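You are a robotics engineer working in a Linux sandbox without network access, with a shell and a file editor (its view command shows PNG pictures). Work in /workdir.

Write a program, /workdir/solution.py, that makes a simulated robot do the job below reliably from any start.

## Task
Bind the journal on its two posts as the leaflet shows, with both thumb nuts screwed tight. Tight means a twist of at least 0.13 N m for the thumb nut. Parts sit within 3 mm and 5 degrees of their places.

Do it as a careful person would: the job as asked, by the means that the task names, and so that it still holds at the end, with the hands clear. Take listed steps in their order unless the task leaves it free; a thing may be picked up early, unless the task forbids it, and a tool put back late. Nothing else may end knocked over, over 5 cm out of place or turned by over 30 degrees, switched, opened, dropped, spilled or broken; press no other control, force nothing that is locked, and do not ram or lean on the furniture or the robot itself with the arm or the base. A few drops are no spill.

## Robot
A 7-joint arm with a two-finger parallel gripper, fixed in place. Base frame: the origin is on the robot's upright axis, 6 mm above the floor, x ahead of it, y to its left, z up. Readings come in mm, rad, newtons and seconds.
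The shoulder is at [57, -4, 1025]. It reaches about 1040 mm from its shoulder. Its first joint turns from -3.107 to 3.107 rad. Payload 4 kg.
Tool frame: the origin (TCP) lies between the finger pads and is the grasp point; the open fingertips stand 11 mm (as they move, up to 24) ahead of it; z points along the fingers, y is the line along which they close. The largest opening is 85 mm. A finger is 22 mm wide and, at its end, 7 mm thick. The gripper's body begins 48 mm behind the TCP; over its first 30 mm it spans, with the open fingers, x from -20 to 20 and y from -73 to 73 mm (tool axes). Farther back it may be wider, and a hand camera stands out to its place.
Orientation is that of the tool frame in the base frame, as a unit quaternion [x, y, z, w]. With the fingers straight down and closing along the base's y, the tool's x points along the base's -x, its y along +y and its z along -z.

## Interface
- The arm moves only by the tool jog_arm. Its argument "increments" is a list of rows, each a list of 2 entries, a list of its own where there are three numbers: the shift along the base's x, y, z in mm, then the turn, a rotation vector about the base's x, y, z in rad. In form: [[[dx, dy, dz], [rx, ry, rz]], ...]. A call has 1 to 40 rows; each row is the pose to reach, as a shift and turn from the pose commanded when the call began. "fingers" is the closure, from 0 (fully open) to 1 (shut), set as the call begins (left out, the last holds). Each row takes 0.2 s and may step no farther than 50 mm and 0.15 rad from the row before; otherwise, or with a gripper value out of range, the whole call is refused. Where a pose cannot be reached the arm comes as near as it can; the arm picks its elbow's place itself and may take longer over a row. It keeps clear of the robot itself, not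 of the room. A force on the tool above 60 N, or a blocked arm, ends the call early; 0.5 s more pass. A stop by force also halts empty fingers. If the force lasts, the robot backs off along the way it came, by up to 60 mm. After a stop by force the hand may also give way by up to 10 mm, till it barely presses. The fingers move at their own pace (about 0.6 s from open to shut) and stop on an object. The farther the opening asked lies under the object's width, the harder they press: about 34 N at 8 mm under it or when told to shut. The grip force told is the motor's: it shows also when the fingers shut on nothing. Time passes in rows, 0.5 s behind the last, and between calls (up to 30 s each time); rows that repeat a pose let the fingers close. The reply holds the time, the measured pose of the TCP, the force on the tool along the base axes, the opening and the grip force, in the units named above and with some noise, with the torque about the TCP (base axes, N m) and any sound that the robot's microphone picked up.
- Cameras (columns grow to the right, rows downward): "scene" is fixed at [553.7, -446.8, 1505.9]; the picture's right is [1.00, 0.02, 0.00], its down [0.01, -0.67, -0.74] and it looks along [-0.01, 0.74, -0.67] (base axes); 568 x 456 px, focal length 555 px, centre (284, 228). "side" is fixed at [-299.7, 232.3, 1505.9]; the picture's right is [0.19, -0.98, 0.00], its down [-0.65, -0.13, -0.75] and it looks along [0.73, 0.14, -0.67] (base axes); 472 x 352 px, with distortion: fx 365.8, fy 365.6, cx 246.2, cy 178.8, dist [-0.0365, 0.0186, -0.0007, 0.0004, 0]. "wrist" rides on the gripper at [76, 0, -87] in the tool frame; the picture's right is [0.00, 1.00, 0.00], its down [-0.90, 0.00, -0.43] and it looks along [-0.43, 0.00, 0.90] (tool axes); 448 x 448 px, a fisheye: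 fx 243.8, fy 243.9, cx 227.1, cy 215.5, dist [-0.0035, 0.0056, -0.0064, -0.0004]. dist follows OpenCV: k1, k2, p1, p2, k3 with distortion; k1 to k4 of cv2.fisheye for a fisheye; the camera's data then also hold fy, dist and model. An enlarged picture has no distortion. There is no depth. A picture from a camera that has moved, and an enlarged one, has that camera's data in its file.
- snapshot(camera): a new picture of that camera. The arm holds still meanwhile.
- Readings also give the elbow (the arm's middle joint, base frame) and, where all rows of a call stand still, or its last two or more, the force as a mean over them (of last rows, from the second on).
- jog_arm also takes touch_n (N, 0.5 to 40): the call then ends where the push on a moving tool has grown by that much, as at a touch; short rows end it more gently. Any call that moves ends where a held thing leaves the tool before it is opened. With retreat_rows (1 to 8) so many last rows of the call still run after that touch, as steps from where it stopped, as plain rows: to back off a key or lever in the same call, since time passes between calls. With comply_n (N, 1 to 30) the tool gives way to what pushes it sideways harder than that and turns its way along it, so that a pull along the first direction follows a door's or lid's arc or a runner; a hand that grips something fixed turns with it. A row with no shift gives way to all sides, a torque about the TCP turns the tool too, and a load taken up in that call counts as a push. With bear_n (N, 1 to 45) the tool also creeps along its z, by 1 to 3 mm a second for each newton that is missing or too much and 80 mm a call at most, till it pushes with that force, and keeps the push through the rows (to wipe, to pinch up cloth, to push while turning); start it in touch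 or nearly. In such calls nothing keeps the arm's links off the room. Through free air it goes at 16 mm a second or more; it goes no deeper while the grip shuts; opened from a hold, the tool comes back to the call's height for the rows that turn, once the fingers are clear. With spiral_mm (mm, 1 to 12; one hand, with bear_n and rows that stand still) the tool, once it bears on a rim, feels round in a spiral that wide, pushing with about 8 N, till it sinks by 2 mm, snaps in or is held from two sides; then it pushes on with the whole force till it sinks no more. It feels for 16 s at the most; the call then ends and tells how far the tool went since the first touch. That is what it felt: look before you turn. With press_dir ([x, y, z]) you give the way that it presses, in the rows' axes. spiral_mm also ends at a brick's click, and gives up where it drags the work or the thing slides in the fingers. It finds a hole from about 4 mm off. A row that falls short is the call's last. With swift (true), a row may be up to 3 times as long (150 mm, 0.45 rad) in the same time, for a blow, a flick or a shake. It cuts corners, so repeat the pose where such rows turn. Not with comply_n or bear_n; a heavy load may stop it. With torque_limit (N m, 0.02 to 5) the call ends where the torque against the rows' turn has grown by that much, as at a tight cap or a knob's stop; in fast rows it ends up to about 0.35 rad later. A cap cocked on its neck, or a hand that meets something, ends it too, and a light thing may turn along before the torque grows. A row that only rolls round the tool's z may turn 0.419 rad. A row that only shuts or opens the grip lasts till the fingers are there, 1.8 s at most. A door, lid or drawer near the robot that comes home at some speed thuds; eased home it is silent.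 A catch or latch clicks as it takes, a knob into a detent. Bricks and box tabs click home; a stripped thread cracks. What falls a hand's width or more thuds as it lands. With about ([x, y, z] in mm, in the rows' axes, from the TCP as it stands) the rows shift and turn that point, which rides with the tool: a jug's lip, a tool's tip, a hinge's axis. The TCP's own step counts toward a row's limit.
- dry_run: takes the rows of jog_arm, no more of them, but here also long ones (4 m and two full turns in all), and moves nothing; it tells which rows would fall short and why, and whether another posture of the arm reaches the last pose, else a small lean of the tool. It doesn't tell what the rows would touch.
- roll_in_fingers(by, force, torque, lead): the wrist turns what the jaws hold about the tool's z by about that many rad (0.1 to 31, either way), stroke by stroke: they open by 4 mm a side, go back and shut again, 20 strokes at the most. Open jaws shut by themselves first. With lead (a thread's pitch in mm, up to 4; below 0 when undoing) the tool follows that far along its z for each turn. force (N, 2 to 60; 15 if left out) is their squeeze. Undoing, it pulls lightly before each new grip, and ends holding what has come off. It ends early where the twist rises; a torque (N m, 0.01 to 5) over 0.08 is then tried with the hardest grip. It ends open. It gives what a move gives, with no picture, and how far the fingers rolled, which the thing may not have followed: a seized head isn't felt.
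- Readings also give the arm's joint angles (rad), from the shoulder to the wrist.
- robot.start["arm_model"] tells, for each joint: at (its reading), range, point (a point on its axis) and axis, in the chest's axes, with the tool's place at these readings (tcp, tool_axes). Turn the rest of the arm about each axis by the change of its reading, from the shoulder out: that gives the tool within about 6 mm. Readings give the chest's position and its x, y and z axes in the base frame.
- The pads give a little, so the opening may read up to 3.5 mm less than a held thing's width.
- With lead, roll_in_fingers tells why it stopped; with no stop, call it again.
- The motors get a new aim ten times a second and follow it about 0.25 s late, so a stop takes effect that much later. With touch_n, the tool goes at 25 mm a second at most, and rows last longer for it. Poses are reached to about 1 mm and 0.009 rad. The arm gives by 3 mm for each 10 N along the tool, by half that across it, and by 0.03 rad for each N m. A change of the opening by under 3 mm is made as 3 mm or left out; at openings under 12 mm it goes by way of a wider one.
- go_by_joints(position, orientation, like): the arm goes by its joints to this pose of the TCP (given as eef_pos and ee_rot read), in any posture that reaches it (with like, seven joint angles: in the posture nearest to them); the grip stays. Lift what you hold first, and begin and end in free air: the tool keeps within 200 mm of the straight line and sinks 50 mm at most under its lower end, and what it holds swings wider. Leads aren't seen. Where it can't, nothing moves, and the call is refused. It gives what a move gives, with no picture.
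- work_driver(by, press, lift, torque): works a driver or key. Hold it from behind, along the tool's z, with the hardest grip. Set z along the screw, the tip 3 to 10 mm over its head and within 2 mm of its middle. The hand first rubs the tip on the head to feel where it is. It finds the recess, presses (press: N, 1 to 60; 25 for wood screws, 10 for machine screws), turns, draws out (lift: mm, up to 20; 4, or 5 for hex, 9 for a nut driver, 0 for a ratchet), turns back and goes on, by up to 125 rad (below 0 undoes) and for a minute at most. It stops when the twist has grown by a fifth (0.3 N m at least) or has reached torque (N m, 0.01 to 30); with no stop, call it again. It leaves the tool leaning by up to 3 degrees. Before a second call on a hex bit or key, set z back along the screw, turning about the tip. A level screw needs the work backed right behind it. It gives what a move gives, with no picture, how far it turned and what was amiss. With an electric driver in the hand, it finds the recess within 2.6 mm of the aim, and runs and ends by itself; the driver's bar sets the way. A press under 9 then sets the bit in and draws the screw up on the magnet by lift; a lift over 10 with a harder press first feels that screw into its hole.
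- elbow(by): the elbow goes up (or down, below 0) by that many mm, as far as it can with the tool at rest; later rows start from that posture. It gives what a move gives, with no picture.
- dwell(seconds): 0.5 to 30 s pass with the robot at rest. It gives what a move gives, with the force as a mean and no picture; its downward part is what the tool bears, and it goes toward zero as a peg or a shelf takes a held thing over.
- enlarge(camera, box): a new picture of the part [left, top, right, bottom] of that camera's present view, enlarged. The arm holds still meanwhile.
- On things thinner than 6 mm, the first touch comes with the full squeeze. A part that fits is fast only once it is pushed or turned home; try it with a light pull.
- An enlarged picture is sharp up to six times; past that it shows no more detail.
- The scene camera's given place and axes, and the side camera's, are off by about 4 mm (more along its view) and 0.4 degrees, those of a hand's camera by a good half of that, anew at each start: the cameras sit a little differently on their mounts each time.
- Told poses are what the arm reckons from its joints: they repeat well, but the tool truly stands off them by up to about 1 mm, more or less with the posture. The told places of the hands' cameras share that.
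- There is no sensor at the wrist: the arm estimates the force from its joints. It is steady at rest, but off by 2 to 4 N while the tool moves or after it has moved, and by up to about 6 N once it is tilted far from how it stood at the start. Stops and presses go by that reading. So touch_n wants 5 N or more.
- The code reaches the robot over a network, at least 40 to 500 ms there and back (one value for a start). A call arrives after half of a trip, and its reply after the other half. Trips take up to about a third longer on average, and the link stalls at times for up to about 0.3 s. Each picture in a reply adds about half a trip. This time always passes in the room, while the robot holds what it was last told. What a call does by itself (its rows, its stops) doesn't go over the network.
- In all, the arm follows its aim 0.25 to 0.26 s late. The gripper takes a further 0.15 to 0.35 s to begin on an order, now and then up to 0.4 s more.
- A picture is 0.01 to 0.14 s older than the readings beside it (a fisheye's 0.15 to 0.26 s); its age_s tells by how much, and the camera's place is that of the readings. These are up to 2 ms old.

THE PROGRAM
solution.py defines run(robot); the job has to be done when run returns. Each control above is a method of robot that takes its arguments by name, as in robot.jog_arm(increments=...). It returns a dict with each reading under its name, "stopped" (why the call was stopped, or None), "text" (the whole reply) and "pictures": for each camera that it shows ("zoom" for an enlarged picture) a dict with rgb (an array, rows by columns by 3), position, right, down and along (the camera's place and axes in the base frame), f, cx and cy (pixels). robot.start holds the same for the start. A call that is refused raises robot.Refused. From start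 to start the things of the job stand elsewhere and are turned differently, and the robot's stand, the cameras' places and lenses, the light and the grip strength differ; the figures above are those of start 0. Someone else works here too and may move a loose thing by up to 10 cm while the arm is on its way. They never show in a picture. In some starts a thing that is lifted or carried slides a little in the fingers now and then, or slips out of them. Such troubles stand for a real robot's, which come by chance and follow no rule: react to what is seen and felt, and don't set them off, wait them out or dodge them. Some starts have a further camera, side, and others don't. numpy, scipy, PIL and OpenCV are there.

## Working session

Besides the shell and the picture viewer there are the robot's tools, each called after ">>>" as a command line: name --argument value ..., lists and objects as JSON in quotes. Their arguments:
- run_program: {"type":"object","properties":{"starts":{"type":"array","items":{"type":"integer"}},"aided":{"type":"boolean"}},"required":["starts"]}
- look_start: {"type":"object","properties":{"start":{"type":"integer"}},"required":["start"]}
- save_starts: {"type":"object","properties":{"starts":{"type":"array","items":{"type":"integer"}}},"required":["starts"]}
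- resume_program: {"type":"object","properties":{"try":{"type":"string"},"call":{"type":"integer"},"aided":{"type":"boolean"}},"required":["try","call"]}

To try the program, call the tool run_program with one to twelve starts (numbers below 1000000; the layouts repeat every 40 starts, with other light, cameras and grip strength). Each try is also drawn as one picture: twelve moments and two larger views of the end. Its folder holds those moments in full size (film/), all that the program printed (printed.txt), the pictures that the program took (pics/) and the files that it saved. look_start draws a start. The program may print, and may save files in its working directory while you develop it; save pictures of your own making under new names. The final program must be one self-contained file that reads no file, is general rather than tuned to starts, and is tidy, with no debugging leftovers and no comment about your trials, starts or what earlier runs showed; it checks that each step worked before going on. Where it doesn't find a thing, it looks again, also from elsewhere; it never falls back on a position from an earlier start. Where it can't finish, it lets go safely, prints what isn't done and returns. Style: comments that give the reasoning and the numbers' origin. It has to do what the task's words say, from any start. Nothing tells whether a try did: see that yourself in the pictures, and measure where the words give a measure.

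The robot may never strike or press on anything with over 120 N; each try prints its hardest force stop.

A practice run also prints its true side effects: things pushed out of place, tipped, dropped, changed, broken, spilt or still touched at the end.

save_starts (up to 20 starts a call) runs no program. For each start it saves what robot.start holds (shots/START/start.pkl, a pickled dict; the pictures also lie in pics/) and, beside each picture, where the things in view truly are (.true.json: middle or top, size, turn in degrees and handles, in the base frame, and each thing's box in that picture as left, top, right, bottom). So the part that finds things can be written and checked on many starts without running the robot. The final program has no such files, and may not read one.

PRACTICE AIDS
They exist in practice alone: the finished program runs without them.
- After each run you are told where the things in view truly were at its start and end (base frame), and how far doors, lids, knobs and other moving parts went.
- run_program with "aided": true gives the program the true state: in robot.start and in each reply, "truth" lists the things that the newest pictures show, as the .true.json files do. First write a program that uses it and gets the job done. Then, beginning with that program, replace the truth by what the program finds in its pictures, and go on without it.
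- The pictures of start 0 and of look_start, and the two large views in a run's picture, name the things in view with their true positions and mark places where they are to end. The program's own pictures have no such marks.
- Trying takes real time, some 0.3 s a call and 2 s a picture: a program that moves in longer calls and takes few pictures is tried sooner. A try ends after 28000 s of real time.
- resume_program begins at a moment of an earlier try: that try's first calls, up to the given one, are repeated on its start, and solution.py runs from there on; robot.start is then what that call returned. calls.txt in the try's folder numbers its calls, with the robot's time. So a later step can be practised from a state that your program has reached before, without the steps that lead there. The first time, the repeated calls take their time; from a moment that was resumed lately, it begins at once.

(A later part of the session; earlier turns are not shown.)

```bash
cd /workdir && cat src/d_find.py src/e_arm.py
```

```text
# ------------------------------------------------------------------------------ finding the things

ON_A_FLOOR = (3, 3, 0.1, 0.005, 0.005, 0.2)  # the slack of what can only slide and turn


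def panel_model(_eye):
    return outline_edges(PANEL, PANEL_Z, 3, darker=1)


def jig_model(eye):
    return np.r_[panel_model(eye), with_shaded_wall(outline_edges(JIG, JIG_HEIGHT, 4), eye)]


BOARD_EDGES = outline_edges(BOARD, 0, 2)


def board_model(eye):
    return with_shaded_wall(BOARD_EDGES, eye)


def wall_outlines(radius, heights, eye):
    """The two lines where an upright cylinder's wall turns out of sight."""
    spread = np.arccos(min(1.0, radius / max(np.hypot(*eye[:2]), 1e-6)))
    sides = [unit(turn(Z * angle) @ (eye * [1, 1, 0])) * radius for angle in (-spread, spread)]
    return np.array([[*(side + Z * z), *Z, 0] for side in sides for z in heights]).reshape(-1, 7)


def tip_model(eye):
    """A post's flat tip, the far side of its chamfer and the outlines of the thread below."""
    shoulder = circle_edges(-1.4 * Z, POST_RADIUS, 20)
    length = int(9 * np.linalg.norm(unit(eye)[:2]))
    return np.r_[circle_edges(np.zeros(3), TIP_RADIUS, 24), shoulder[wall_in_sight(shoulder, eye) < 0],
                 wall_outlines(POST_RADIUS, np.linspace(-2, -9, length), eye)]


SHEET_EDGES = np.concatenate([outline_edges(SHEET, 0, 4)]
                             + [circle_edges([*hole, 0], -HOLE_RADIUS, 14) for hole in HOLES])
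SEAM_EDGES = np.array([edge for edge in outline_edges(PRINT, 0, 5) if edge[0] == PRINT[0, 0]])


def sheet_model(eye):
    return np.r_[with_shaded_wall(SHEET_EDGES, eye), SEAM_EDGES]


@lru_cache(None)
def page_model(page):
    top = outline_edges(page.ornament, page.height - BEVEL, 3)
    return lambda eye: np.r_[sheet_model(eye), with_shaded_wall(top, eye)]


@lru_cache(None)
def ring_model(ring):
    top = Z * RING_HEIGHT / 2
    rim, foot = circle_edges(top, ring.radius, 40), circle_edges(-top, ring.radius, 40)
    bore = circle_edges(top, -ring.bore, 14)

    def model(eye):
        flip = np.array([1, 1, 1] if eye[2] > 0 else [1, -1, -1])  # a ring's two faces are alike
        eye = eye * flip
        facing = wall_in_sight(rim, eye) > 0.1  # else the foot can't be told from the rim
        face = np.r_[rim, bore] if unit(eye - top)[2] > 0.12 else rim[facing]
        heights = np.linspace(-4, 4, int(7 * np.linalg.norm(unit(eye)[:2])))
        return np.r_[face, foot[facing], wall_outlines(ring.radius, heights, eye)] * [*flip, *flip, 1]
    return model


def model_of(kind):
    return page_model(kind) if isinstance(kind, Page) else ring_model(kind)


def find_jig(view, centre):
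    """A score and the board's rough pose: a light frame round an orange panel on dark green, on grey."""
    cell, origin = 4.0, np.array([-68.0, -88.0])
    template = np.full((45, 35, 3), 110, np.float32)
    for outline, colour in ((JIG, (215, 170, 140)), (SHEET, (45, 60, 45)), (PANEL, (210, 135, 75))):
        cv2.fillPoly(template, [np.round((outline - origin) / cell * 16).astype(np.int32)], colour, shift=4)
    steps = np.arange(-480, 481, cell)
    image, valid = view.from_above(pose_of(centre), steps, steps)
    image[~valid] = 110
    best = 0.0, None
    for yaw in np.arange(0, 360, 6) * DEG:
        frame = pose_of(centre, turn(Z * yaw))
        pixels = (np.dstack(np.meshgrid(steps, steps)) @ frame[:2, :2].T - steps[0]) / cell
        scores = cv2.matchTemplate(sample(image, pixels), template, cv2.TM_CCOEFF_NORMED)
        _, score, _, corner = cv2.minMaxLoc(scores)
        if score > best[0]:
            best = score, frame @ pose_of([*(steps[list(corner)] - origin), 0])
    return best


def calibrate(views, board):
    """The camera's true mount and the board's pose, from pictures of the panel taken from all sides.
    Returns both, and the misfit that is left in mm."""
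    corners = at_height(PANEL, PANEL_Z)
    seen = []
    for view in views:
        pose = slide_model(view, panel_model, board, 12, blur=1.0)[1]
        pose = fit_edges(view, panel_model, pose, (3, 1.5, 0.8), (9, 9, 9, 0.005, 0.005, 0.03))
        if edge_support(view, panel_model, pose) > 0.7:
            seen.append((view, view.project(apply(pose, corners))))
    if len(seen) < len(views) - 1:
        return np.eye(4), board, np.inf

    def poses(numbers):
        return nudged(np.eye(4), numbers[:6]), nudged(level(board), [*numbers[6:9], 0, 0, numbers[9]])

    def misfit(numbers):
        correction, frame = poses(numbers)
        errors = []
        for view, pixels in seen:
            view.pose = view.told @ correction
            errors.append((view.project(apply(frame, corners)) - pixels) * view.pixel_size(frame[:3, 3]))
        # The mount is said to be off by some 3 mm and 0.004 rad; a corner is found to 0.15 mm.
        return np.r_[np.ravel(errors), 0.15 * numbers[:3] / 3, 0.15 * numbers[3:6] / 0.004]

    best = least_squares(misfit, np.zeros(10), x_scale="jac", loss="soft_l1", f_scale=0.3)
    return *poses(best.x), float(np.sqrt(np.mean(best.fun ** 2)))


def top_view(views, frame, xs, ys):
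    """One picture from above out of several, the sharpest on top, and where it is valid."""
    image, covered = np.zeros((len(ys), len(xs), 3), np.float32), np.zeros((len(ys), len(xs)), bool)
    for view in sorted(views, key=lambda view: view.f):
        part, valid = view.from_above(frame, xs, ys)
        image[valid | ~covered] = part[valid | ~covered]
        covered |= valid
    return image, covered


def peaks(score, least, count, spacing):
    """The (value, row, column) of the highest values, at least spacing cells apart."""
    score = np.float32(score)
    for _ in range(count):
        row, column = np.unravel_index(score.argmax(), score.shape)
        if score[row, column] < least:
            return
        yield score[row, column], row, column
        cv2.circle(score, (int(column), int(row)), int(spacing), 0, -1)


def likeness(colours, colour):
    """1 for the same colour. Brightness may differ by half and the ratios of colours by a third."""
    ratios = np.log((np.asarray(colours) + 10) / (np.asarray(colour) + 10))
    brightness = ratios.mean(-1, keepdims=True)
    return np.exp(-(brightness[..., 0] / 0.7) ** 2 - (((ratios - brightness) / 0.3) ** 2).sum(-1))


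def ornament_scores(image, cell, page):
    """How much each place in a picture from above looks like the ornament amid the page's print."""
    steps = np.arange(-int(36 / cell), int(36 / cell) + 1) * cell
    distance = np.hypot(*np.meshgrid(steps, steps))
    middle, around = np.float32(distance < 14), np.float32((distance > 24) & (distance < 34))
    printed, ornament = (likeness(image, colour) for colour in page.colours)
    return (cv2.filter2D(printed, -1, around / around.sum())
            * np.sqrt(cv2.filter2D(np.clip(ornament - printed, 0, 1), -1, middle / middle.sum()).clip(0)))


def fit_page(view, page, guess, reaches=(4, 2.5, 1.5, 1)):
    """The support and the pose of a page that lies about as guessed."""
    pose = fit_edges(view, page_model(page), guess, reaches, (9, 9, 9, 0.1, 0.1, 0.1))
    return edge_support(view, page_model(page), pose, 0.5), pose


def search_page(view, page, ornament, reach, tilts=(15,)):
    """The same from the rough place of its ornament alone. On the board's edge it tilts by some 15 degrees."""
    leans = np.concatenate([np.zeros((1, 3))] + [at_height(polygon(tilt * DEG, 6), 0) for tilt in tilts])
    trials = []
    for lean, yaw in itertools.product(leans, np.arange(0, 360, 8) * DEG):
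        rotation = turn(lean) @ turn(Z * yaw)
        pose = pose_of(ornament - rotation @ [ORNAMENT_X, 0, page.height], rotation)
        trials.append(slide_model(view, page_model(page), pose, reach, blur=2.0))
    trials.sort(key=lambda trial: -trial[0])
    return max((fit_page(view, page, pose, (6, 4, 2.5, 1.5, 1)) for _, pose in trials[:8]), key=lambda fit: fit[0])


def page_kind(view, pose):
    """Which page lies at this pose, by its colours and its ornament's outline."""
    def match(page):
        middle = page.ornament.mean(0)
        spots = (at_height(polygon(32, 24, middle), 0), at_height(polygon(10, 12, middle), page.height))
        colours = [np.median(view.colours(view.project(apply(pose, points)), 2), 0) for points in spots]
        outline = edge_support(view, lambda _: outline_edges(page.ornament, page.height - BEVEL, 3), pose, 0.7)
        return (likeness(colours[0], page.colours[0]) * np.sqrt(likeness(colours[1], page.colours[1]))
                * (outline + 0.3))
    return max(PAGES, key=match)


def blob_scores(image, cell):
    """How much a ring-sized patch differs from what lies left and right of it. The board's long
    edges, the mat and the table's grain all run along x, so they drop out."""
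    image = np.log(cv2.GaussianBlur(image, (0, 0), 1.0 / cell) + 15)
    offsets = np.round(np.r_[-45:-12:4, 13:46:4] / cell).astype(int)
    columns = np.arange(image.shape[1])
    background = np.median([image[:, np.clip(columns + offset, 0, columns[-1])] for offset in offsets], axis=0)
    differs = np.clip(np.linalg.norm(image - background, axis=2) / 0.35, 0, 1)
    return cv2.GaussianBlur(differs, (0, 0), 4 / cell) - cv2.GaussianBlur(differs, (0, 0), 12 / cell)


def seen_past_board(model, pose, board):
    """The model without what the board hides of a thing on the table."""
    to_board = inverse(board) @ pose

    def visible(eye):
        rows = model(eye)
        points, eye = apply(to_board, rows[:, :3]), apply(to_board, eye)
        crossing = points + (eye - points) * (points[:, 2:] / (points[:, 2:] - eye[2]))
        return rows[(points[:, 2] > -1) | ~inside(BOARD, crossing, 1.0)]
    return visible


def ring_evidence(view, model, pose):
    """The length of edge in mm that the model explains, less some for what it wrongly foretells."""
    rows, pixels, normals = edge_pixels(view, model, pose)
    if len(rows) < 12:
        return 0.0
    size = view.pixel_size(pose[:3, 3])
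    lengths = np.linalg.norm(view.project(apply(pose, rows[:, :3] + 1.4 * rows[:, 3:6])) - pixels, axis=1) * size
    distance, contrast = seek_edges(view, pixels, normals, rows[:, 6], max(2.0, 1.5 / size))
    aligned = (unit(sample(view.edge_field(0.35 / size), pixels)) * doubled(normals)).sum(1).clip(0)
    hits = np.exp(-(distance / max(0.8, 0.45 / size)) ** 2) * np.clip(contrast / 0.08, 0, 1) * aligned
    return float(((hits - 0.3) * lengths).sum())


def search_ring(view, point, board, floors, reach):
    """The best account of a ring in the direction of a point, on one of the floors (heights in the
    board frame): bead or nut; flat, on its side, or leaning against something. None if there is none."""
    def best_of(attitudes):
        trials = []
        for ring, floor, (tilt, yaw) in itertools.product((BEAD, NUT), floors, attitudes):
            height = floor + ring.radius * np.sin(tilt) + RING_HEIGHT / 2 * np.cos(tilt)
            pose = pose_of(view.onto_plane(view.project(point), board[:3, 3] + Z * height),
                           board[:3, :3] @ turn(Z * yaw) @ turn(Y * tilt))
            agreement, pose = slide_model(view, ring_model(ring), pose, reach, blur=0.7)
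            # On the table its middle is clear of the board; higher up it can hardly overhang.
            if inside(BOARD, apply(inverse(board), pose[:3, 3]), 2.5) != (floor == TABLE_Z) or floor > 0:
                trials.append((agreement, ring, pose, 0 < tilt < 90 * DEG))
        things = []
        for _, ring, pose, leaning in sorted(trials, key=lambda trial: -trial[0])[:6]:
            model = seen_past_board(ring_model(ring), pose, board)
            pose = fit_edges(view, model, pose, (2, 1.4, 1, 0.7), (3, 3, 0.5, 0.2, 0.2, 0.2) if leaning else ON_A_FLOOR)
            things.append(Thing(ring, pose, ring_evidence(view, model, pose) - 5 * leaning))  # it has more freedom
        return things

    found = best_of([(0, 0)])
    if not any(thing.evidence > 38 for thing in found):  # three quarters of a flat ring's edges
        found += best_of([(90 * DEG, yaw * DEG) for yaw in range(0, 180, 15)])
        found += best_of([(tilt * DEG, yaw * DEG) for tilt in (20, 45, 65) for yaw in range(0, 360, 30)])
    return max(found, key=lambda thing: thing.evidence, default=None)



# ----------------------------------------------------------------------------------------- the arm

class Arm:
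    """Moves, grip and pictures, in absolute poses."""

    def __init__(self, robot):
        self.robot = robot
        self.correction = np.eye(4)  # from the camera's told pose to its true one
        self.fisheye = robot.start["pictures"]["wrist"]
        model = robot.start["arm_model"]
        points = np.array(model["point"])
        self.shoulder = np.array([*points[0, :2], points[1, 2]]) + robot.start["chest position"]
        self.upper_arm = np.linalg.norm(points[3] - points[1])
        self.forearm = np.linalg.norm(points[5] - points[3])
        self.hand = np.linalg.norm(model["tcp"] - points[5])
        self.read(robot.start)
        self.aim = self.pose.copy()

    def read(self, reply):
        self.pose = pose_of(reply["eef_pos"], Rotation.from_quat(reply["ee_rot"]).as_matrix())
        self.joints = np.array(reply["joint angles"])
        self.opening = float(reply["opening"])
        self.force = np.array(reply.get("mean force", reply["contact_force"]))
        self.stopped = reply.get("stopped")
        return reply

    def outwards(self, point):
        return unit((point - self.shoulder) * [1, 1, 0])

    def posture(self, pose):
        """Joint angles for a tool pose with the elbow straight up; None if that is out of reach or
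        near a joint's end or a singularity."""
        wrist = pose[:3, 3] - self.hand * pose[:3, 2] - self.shoulder
        span, a, b = np.linalg.norm(wrist), self.upper_arm, self.forearm
        bend = np.arccos(np.clip((span ** 2 - a * a - b * b) / (2 * a * b), -1, 1))
        swivel = np.arctan2(wrist[1], wrist[0])
        lift = np.arccos(wrist[2] / span) - np.arctan2(b * np.sin(bend), a + b * np.cos(bend))
        rest = (turn(Z * swivel) @ turn(Y * (lift + bend))).T @ pose[:3, :3]
        twist, nod = -np.arctan2(rest[1, 2], rest[0, 2]), np.arccos(np.clip(rest[2, 2], -1, 1))
        if not (0.3 < bend < 2.45 and 0.3 < nod < 1.95 and abs(twist) < 1.5):
            return None
        return np.array([swivel, lift, 0, bend, twist, nod, wrap(np.pi - np.arctan2(rest[2, 1], -rest[2, 0]))])

    def strain(self, pose, since=None):
        """A cost for choosing between poses: roll to get there, and nearness to the joints' ends."""
        joints, before = self.posture(pose), None if since is None else self.posture(since)
        if joints is None:
            return np.inf
        return (1.5 * abs(joints[6] - (self.joints if before is None else before)[6]) + 150 * max(0, abs(joints[6]) - 2.85)
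                + 25 * max(0, 0.55 - joints[3]) + 40 * max(0, joints[3] - 2.3) + 3 * abs(joints[4]))

    def way_to(self, goal):
        """The tool's pose on the straight way to the goal, as a function of the share done. The tool
        rolls in the direction that keeps the last joint, which can't go all round, off its ends."""
        start = self.aim
        (yaw, lean), (end_yaw, end_lean) = yaw_and_lean(start[:3, :3]), yaw_and_lean(goal[:3, :3])
        roll = wrap(end_yaw - yaw)
        joints = self.posture(goal)
        if joints is not None:
            # With the fingers down, the last joint's angle is the yaw less the first joint's.
            ends_at = self.joints[6] + roll - (joints[0] - self.joints[0])
            roll += 2 * np.pi * round((joints[6] - ends_at) / (2 * np.pi))
        return lambda share: pose_of(start[:3, 3] + share * (goal[:3, 3] - start[:3, 3]),
                                     fingers_down(yaw + share * roll, lean + share * (end_lean - lean)))

    def jog(self, poses, **options):
        """One call through these poses. Rows count from the pose last commanded, which the arm
        rounds to 0.8 mm and 0.009 rad; so that aim is kept, and only held to within half such a
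        step of the readings."""
        rows = [[(pose[:3, 3] - self.aim[:3, 3]).tolist(),
                 turn_vector(pose[:3, :3] @ self.aim[:3, :3].T).tolist()] for pose in poses]
        reply = self.read(self.robot.jog_arm(increments=rows, **options))
        off = poses[-1][:3, 3] - self.pose[:3, 3]
        off_turn = turn_vector(poses[-1][:3, :3] @ self.pose[:3, :3].T)
        short = np.linalg.norm(off) > 3 or np.linalg.norm(off_turn) > 0.03
        if reply["stopped"] or short:
            self.aim = self.pose.copy()
            return False
        self.aim = pose_of(self.pose[:3, 3] + np.clip(off, -0.55, 0.55),
                           turn(np.clip(off_turn, -0.007, 0.007)) @ self.pose[:3, :3])
        return True

    def follow(self, poses, pace, **options):
        """Go along densely given poses at pace mm (or 0.12 rad) a row. False if the arm stopped."""
        poses = [self.aim, *poses]
        lengths = [max(np.linalg.norm(b[:3, 3] - a[:3, 3]) / pace,
                       np.linalg.norm(turn_vector(b[:3, :3] @ a[:3, :3].T)) / 0.12, 1e-6)
                   for a, b in zip(poses, poses[1:])]
        done = np.r_[0, np.cumsum(lengths)]
        rows = []
        for mark in np.linspace(0, done[-1], int(np.ceil(done[-1])) + 1)[1:]:
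            i = min(np.searchsorted(done, mark) - 1, len(lengths) - 1)
            a, b, share = poses[i], poses[i + 1], (mark - done[i]) / lengths[i]
            rows.append(pose_of(a[:3, 3] + share * (b[:3, 3] - a[:3, 3]),
                                turn(share * turn_vector(b[:3, :3] @ a[:3, :3].T)) @ a[:3, :3]))
        rows.append(rows[-1])  # lets the arm settle before a picture
        # 24 rows turn by less than half a turn, where a rotation vector would flip.
        return all(self.jog(rows[i:i + 24], **options) for i in range(0, len(rows), 24))

    def move(self, goal, pace=30, **options):
        return self.follow([goal], pace, **options)

    def feel_in(self):
        """From a touch on a rim, feel round for the way down, and follow that with a light push."""
        self.jog([self.aim] * 3, bear_n=5, spiral_mm=2, press_dir=[0, 0, -1])

    def set_opening(self, opening):
        closure = float(np.clip(1 - opening / STROKE, 0, 1))
        self.jog([self.aim] * 3, fingers=closure)

    def raise_elbow(self):
        """Jogging lets the elbow drift sideways, which uses up the wrist's range. For free air only."""
        joints = self.posture(self.aim)
        if joints is None or abs(self.joints[2]) < 0.3 or abs(joints[6] - self.joints[6]) > 1:
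            return
        try:
            self.read(self.robot.go_by_joints(position=self.aim[:3, 3].tolist(), like=joints.tolist(),
                                              orientation=Rotation.from_matrix(self.aim[:3, :3]).as_quat().tolist()))
        except self.robot.Refused:
            pass

    def picture(self, points):
        """An enlargement that takes in these points, as far as they are in the camera's field."""
        local = apply(inverse(self.pose @ CAMERA_MOUNT @ self.correction), points)
        off_axis = np.arctan2(np.hypot(local[:, 0], local[:, 1]), local[:, 2])
        lens = self.fisheye
        pixels = unit(local[:, :2]) * lens["f"] * off_axis[:, None] + [lens["cx"], lens["cy"]]
        size = np.array(lens["rgb"].shape[1::-1])
        low, high = np.clip(pixels.min(0), 0, size), np.clip(pixels.max(0), 0, size)
        half = np.maximum((high - low) / 2, size / 14)  # past six times it gets no sharper
        middle = np.clip((low + high) / 2, half, size - half)
        box = [int(round(value)) for value in (*(middle - half), *(middle + half))]
        reply = self.robot.enlarge(camera="wrist", box=box)
        return View(reply["pictures"]["zoom"], self.correction, self.opening)

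    def picture_round(self, point, radius):
        return self.picture(point + at_height(polygon(radius, 12), 0))
```

```bash
cd /workdir && cat src/f_plan.py dev/trace.py dev/ed.py dev/p1.py
```

```text
# ---------------------------------------------------------------------------------------- planning

@lru_cache(None)
def hand_points(opening):
    """Points on the faces of the hand that can meet something below it, denser on the fingers."""
    points = []
    for index, (low, high) in enumerate(hand_boxes(opening)):
        spacing = 2.5 if index < 4 else 5 if high[2] > -90 else 10
        xs, ys, zs = (np.linspace(a, b, int(np.ceil((b - a) / spacing)) + 1) for a, b in zip(low, high))
        points += [grid_points(xs, ys, zs[-1:]), grid_points(xs[[0, -1]], ys, zs[::-2])]
    return np.concatenate(points)


@lru_cache(None)
def body_points(kind):
    """Points on a part's underside or rims."""
    if isinstance(kind, Page):
        return grid_points(np.linspace(*SHEET[:2, 0], 20), np.linspace(*SHEET[1:3, 1], 27), [-SHEET_THICKNESS])
    return np.concatenate([at_height(polygon(kind.radius, 24), side * RING_HEIGHT / 2) for side in (-1, 1)])


class Terrain:
    """The heights of all that the hand could hit, on a 1 mm grid in the board frame. A pose that is
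    clear of it can also be reached from straight above."""
    ORIGIN, SIZE = np.array([-620, -380]), np.array([1240, 860])

    def __init__(self, board, things, margin, posts=(5, 5)):
        self.to_board = inverse(board)
        self.heights = np.full(self.SIZE[::-1], TABLE_Z, np.float32)
        self.add(at_height(BOARD, 0), margin / 2)
        self.add(at_height(SHEET, SHEET_THICKNESS), 0)  # the back cover, and the jig's rails round it
        for a, b in zip(range(4), (1, 2, 3, 0)):
            self.add(at_height(np.array([JIG[a], JIG[b], SHEET[b], SHEET[a]]), JIG_HEIGHT), margin)
        self.add(LEAFLET, margin)
        for hole, post_margin in zip(HOLES, posts):
            self.add(at_height(polygon(POST_RADIUS, 8, hole), POST_HEIGHT), post_margin)
        for thing in things:
            self.add_thing(thing, margin)

    def add(self, corners, margin):
        """Raise the ground to a flat top with these corners, grown by the margin."""
        hull = cv2.convexHull(np.float32(corners[:, :2]))[:, 0]
        low = np.clip(hull.min(0) - margin - self.ORIGIN, 0, self.SIZE).astype(int)
        high = np.clip(hull.max(0) + margin - self.ORIGIN + 2, 0, self.SIZE).astype(int)
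        grid = np.dstack(np.meshgrid(np.arange(low[0], high[0]), np.arange(low[1], high[1]))) + self.ORIGIN
        plane = np.linalg.lstsq(at_height(corners[:, :2], 1), corners[:, 2], rcond=None)[0]
        top = np.where(inside(hull, grid, margin), grid @ plane[:2] + plane[2], -np.inf)
        window = self.heights[low[1]:high[1], low[0]:high[0]]
        np.maximum(window, top, out=window, casting="unsafe")

    def add_thing(self, thing, margin, ornament=True):
        pose = self.to_board @ thing.pose
        if isinstance(thing.kind, Ring):
            rims = apply(pose, body_points(thing.kind))
            self.add(at_height(rims[:, :2], rims[:, 2].max()), margin)
            return
        self.add(apply(pose, at_height(SHEET, 0)), margin)
        if ornament:
            self.add(apply(pose, at_height(thing.kind.ornament, thing.kind.height)), margin + 2)

    def under(self, local):
        cells = np.clip(np.rint(local[:, :2] - self.ORIGIN), 0, self.SIZE - 1).astype(int)
        return self.heights[cells[:, 1], cells[:, 0]]

    def clearance(self, pose, points):
        """How far the points, given in the pose's frame, are above the ground at the least."""
        local = apply(self.to_board @ pose, points)
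        return float((local[:, 2] - self.under(local)).min())

    def hand_clearance(self, tool, width):
        """The same for the hand, all the way from open to shut on a thing of this width."""
        return min(self.clearance(tool, hand_points(round(opening))) for opening in (width - 1, width + PLAY))


PLAY = 12.0      # the fingers open by this much more than a thing's width
GAP = 1.5        # the fingertips stay this far over a floor: poses are true to about 1 mm
LOOK = 65.0      # the close look is taken from this far above the grasp
HOVER = 4.0      # a part's underside waits this far over the post tips


def grips(thing):
    """The ways in which the pads can take a thing: closing direction, width, and the middle and the
    direction of the 10 mm line along which they touch it."""
    axis = thing.pose[:3, 2] * (1 if thing.pose[2, 2] >= 0 else -1)
    if isinstance(thing.kind, Page):
        middle = apply(thing.pose, [ORNAMENT_X, 0, thing.kind.height / 2])
        for angle in thing.kind.grips:
            closing = turn(Z * angle * DEG) @ X
            yield thing.pose[:3, :3] @ closing, np.ptp(thing.kind.ornament @ closing[:2]), middle, axis
        return
    # Level across its diameter, starting along the board's edge where a tilted ring leans on it.
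    across = unit(np.cross(Z, axis)) if axis[2] < 0.995 else unit(np.cross(axis, thing.pose[:3, 1]))
    for angle in _ANY_WAY:
        closing = turn(axis * angle * DEG) @ across
        if abs(closing[2]) < 0.2:
            yield closing, 2 * thing.kind.radius, thing.pose[:3, 3], axis
    if axis[2] < 0.2:
        yield axis, RING_HEIGHT, thing.pose[:3, 3], Z  # by its faces, only to fetch it into the open


def grasp_options(thing):
    """Tool axes round each grip, with the line of touch at some place across the pad. Yields a cost
    for how far that is from square and central, and the rest as for grips."""
    for closing, width, middle, line in grips(thing):
        down = unit(closing * closing[2] - Z)
        square = float(swing(down, -line) @ closing)
        leans = [lean for lean in np.arange(-42, 43, 7) * DEG if abs(lean - square) > 3 * DEG]
        for lean in leans + [square] * (abs(square) < 45 * DEG):
            along = turn(closing * lean) @ down
            cost = 12 * min(abs(lean - square), 0.7) + 6 * abs(lean)
            for way, offset in itertools.product((closing, -closing), (0, 3, -3, 5.5, -5.5, 8, -8)):
                axes = np.array([np.cross(way, along), way, along]).T
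                yield cost + 0.4 * abs(offset), axes, offset, width, middle, line


def pad_overlap(tool, width, middle, line):
    """How many mm of the line of touch lie well within the pad."""
    x, _, z = apply(inverse(tool), middle + np.outer(np.linspace(-4.5, 4.5, 10), line)).T
    return float(np.clip(np.minimum(PAD_HALF_WIDTH - np.abs(x), fingertip_z(width) - z) / 3, 0, 1).sum())


def facing_hand(kind, held):
    """A pose in the tool frame, turned over for a ring whose z points away from the hand."""
    return nudged(held, [0, 0, 0, np.pi, 0, 0]) if isinstance(kind, Ring) and held[2, 2] > 0 else held


def release_attitude(kind, held, width):
    """How to set a thing down on a flat floor so that it ends flat: a cost and the tool's axes.

    A ring falls flat from a tilt of under 60 degrees (its diameter against its height), so the tool
    needn't lean all the way, which the camera wouldn't allow. A ring held by its faces stays on its side.
    """
    if isinstance(kind, Page):
        return 0.0, held[:3, :3].T
    if abs(held[1, 2]) > 0.7:
        return 30.0, fingers_down()
    options = [(np.inf, fingers_down())]
    for lean in np.arange(-60, 61, 5) * DEG:
        axes = fingers_down(0, Y * lean)
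        tilt = np.arccos(min(1.0, abs((axes @ held[:3, 2])[2])))
        drop = (apply(held, body_points(kind)) @ axes[2]).min() - (hand_points(round(width)) @ axes[2]).min() + GAP
        if tilt < 51 * DEG and drop < 7:
            options.append((12 * tilt ** 2 + max(drop, 0) + 4 * abs(lean), axes))
    return min(options, key=lambda option: option[0])




# ---- development only: trace of the steps, and every view
import pickle as _pk, time as _tm, traceback as _tb
np.set_printoptions(precision=2,suppress=True,linewidth=200)
LOG=[]; STACK=[]; JOB=[None]; TR=open('trace.txt','w')
def T(*a): print(*a,file=TR,flush=True)
_print=print
def print(*a,**k):
    _print(*a,**k)
    if 'file' not in k:
        T('!!',*a); SETBACKS.append(a)
        if len(SETBACKS)==MAXSET: raise GiveUp('dev: too many setbacks')
SETBACKS=[]; MAXSET=4; MAXTIME=1200
_vi=View.__init__
def _init(self,picture,correction,opening):
    _vi(self,picture,correction,opening); self.n=len(LOG)
    p=dict(picture); p['rgb']=cv2.imencode('.jpg',p['rgb'][...,::-1],[1,95,cv2.IMWRITE_JPEG_SAMPLING_FACTOR,cv2.IMWRITE_JPEG_SAMPLING_FACTOR_444])[1]
    LOG.append(dict(picture=p,correction=correction.copy(),opening=opening,tag='/'.join(STACK[-2:]),step=len(JOB[0].bound),fits=[],arm=JOB[0].arm.pose.copy(),load=JOB[0].load and (JOB[0].load.kind.name,JOB[0].load.width,JOB[0].load.held.copy())))
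View.__init__=_init
def _b(pose):
    B=JOB[0].board
    if B is None or pose is None: return pose
    p=inverse(B)@pose; return '%s y%.0f t%.1f'%(p[:3,3].round(1),heading(p)/DEG,min(angle_between(p[:3,2],Z),angle_between(p[:3,2],-Z))/DEG)
def _h(l): return '%s sk%.1f'%(l.held[:3,3].round(2),angle_between(l.held[:3,2],-Z)/DEG) if l else None
_es=edge_support
SUP=[0]
def edge_support(view,model,pose,tolerance=0.3):
    r=_es(view,model,pose,tolerance)
    if len(model(apply(inverse(pose),view.eye)))>45 or model is tip_model: SUP[0]=r
    if hasattr(view,'n'): LOG[view.n]['fits'].append((edge_pixels(view,model,pose)[1].astype(np.float32),r))
    return r
_sr=search_ring
def search_ring(view,*a):
    r=_sr(view,*a)
    if r and r.evidence>5: LOG[view.n]['fits'].append((edge_pixels(view,ring_model(r.kind),r.pose)[1].astype(np.float32),r.evidence))
    return r
def _wrap(name,show=None):
    f=getattr(Job,name)
    def g(self,*a,**k):
        JOB[0]=self; STACK.append(name); t=_tm.process_time()
        try: r=f(self,*a,**k)
        finally: STACK.pop()
        if show: T('%s[c%d v%d %.1fs]'%(name,CALLS[0],len(LOG)-1,_tm.process_time()-t),show(self,r,*a,**k))
        return r
    setattr(Job,name,g)
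def _things(s): return '; '.join('%s %s e%.0f'%(t.kind.name.split()[-1 if isinstance(t.kind,Ring) else 0],_b(t.pose),t.evidence) for t in s.loose)
for _n,_s in dict(
    find_board=lambda s,r:(s.board[:3,3],round(heading(s.board)/DEG,1),s.arm.correction[:3,3]),
    survey=lambda s,r,*a:'%d beads %d nuts: '%(sum(t.kind is BEAD for t in s.loose),sum(t.kind is NUT for t in s.loose))+_things(s),
    find_pages=None,find_rings=None,
    look_closely=lambda s,r,t:'%s %s e%.0f sup%.2f %s'%(t.kind.name,_b(t.pose),t.evidence,SUP[0],'' if r is not None else 'NOT THERE'),
    plan_grasp=lambda s,r,*a:'%s held %s direct %s'%(_b(r[0]),_h(r[1]),r[2]),
    pick=lambda s,r,*a:'open %.1f q%s'%(s.arm.opening,s.arm.joints[[2,3,6]]),
    measure_load=lambda s,r:'%s sup%.2f part %s F%s'%(_h(s.load),SUP[0],_b(s.arm.pose@s.load.held),s.arm.force.round(1)),
    find_tips=lambda s,r,p:'%s %s sup%.2f %s'%(r,apply(inverse(s.board),s.tips if p is None else s.tips[p])[...,:2].ravel(),SUP[0],'off %s'%s.hole_offsets(p).ravel() if 'pass_step' in STACK else ''),
    pass_step=None,
    plan_spot=lambda s,r,*a:_b(r),
    set_down=lambda s,r:_b(s.loose[-1].pose),
    is_seated=lambda s,r,*a:'%s sup%.2f'%(r,SUP[0]),
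    add=lambda s,r,k,p:'==== %d %s done'%(len(s.bound),k.name),
    ).items(): _wrap(_n,_s)
CALLS=[0]
class _Robot:
    def __init__(self,robot): self._r=robot; self.start=robot.start; self.Refused=robot.Refused
    def __getattr__(self,name):
        f=getattr(self._r,name)
        def g(**k):
            r=f(**k); CALLS[0]+=1
            if r.get('stopped') or 'bear_n' in k or name=='roll_in_fingers' or 'sound' in r['text']:
                keep=[l for l in r['text'].split('\n') if not l.startswith(('ee_rot','gripper_f','joint a','elbow','chest','joints allow','time_s'))]
                T('  call',CALLS[0],name,{a:b for a,b in k.items() if a!='increments'},' | '.join(keep).replace('the force on the tool changed by as much as was asked; the commanded pose now lies on the row\'s line, as far along as the tool got','TOUCH'))
            if r.get('time_s',0)>MAXTIME: raise GiveUp('dev: time')
            return r
        return g
_run=run
def run(robot):
    _t0=_tm.time()
    try: _run(_Robot(robot))
    except Exception: T(_tb.format_exc()); _print(_tb.format_exc()[-600:])
    finally:
        j=JOB[0]; T('wall %.0f s'%(_tm.time()-_t0))
        _pk.dump(dict(log=LOG,B=j.board,correction=j.arm.correction),open('log.pkl','wb'))
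class Ed:
    def __init__(s,p): s.p=p; s.s=open(p).read()
    def __enter__(s): return s
    def __exit__(s,*a):
        if a[0] is None: open(s.p,'w').write(s.s)
    def rep(s,a,b):
        assert s.s.count(a)==1,(s.s.count(a),a)
        s.s=s.s.replace(a,b)
    def between(s,a,b,new):
        i=s.s.index(a); j=s.s.index(b,i) if b else len(s.s); s.s=s.s[:i]+new+s.s[j:]
from dev.lib import *
import pickle
def job(start,run):
    class R: pass
    R.start=pickle.load(open(f'/workdir/shots/{start}/start.pkl','rb'))
    j=Job(R); j.board=pickle.load(open(f'/workdir/runs/{run}/log.pkl','rb'))['B']
    j.tips=apply(j.board,at_height(HOLES,POST_HEIGHT)); return j
if __name__=='__main__':
  for st,kind,p,n in ((5,NUT,[270.1,183.8,-13],17),(6,BEAD,[228.4,203.4,-13],14)):
    j=job(st,f'018_start{st}')
    for k,post in STEPS[:n]: j.bound.append(Thing(k,j.seat(k,post)))
    th=Thing(kind,j.board@pose_of(p)); j.loose=[th]
    print(np.linalg.norm((th.pose[:3,3]-j.arm.shoulder)[:2]), j.arm.upper_arm,j.arm.forearm,j.arm.hand)
    terrain=Terrain(j.board,j.bound,2.5); k=0
    for cost, axes, offset, width, middle, line in sorted(grasp_options(th), key=lambda option: option[0]):
        tool = pose_of(middle - axes @ [offset, 0, fingertip_z(width) - 6], axes)
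        if j.arm.posture(tool) is None: continue
        s=j.arm.strain(shifted(tool,Z*LOOK)); c=terrain.hand_clearance(tool,width)
        tool = shifted(tool, Z * max(0.0, GAP - c))
        if k<3 or (k<2000 and k%250==0): print(round(cost,1),s,round(c,1),pad_overlap(tool,width,middle,line),(inverse(j.board)@tool)[:3,2])
        k+=1
    try: print(j.plan_grasp(th,1,j.board)[2])
    except Setback as e: print(e)
```

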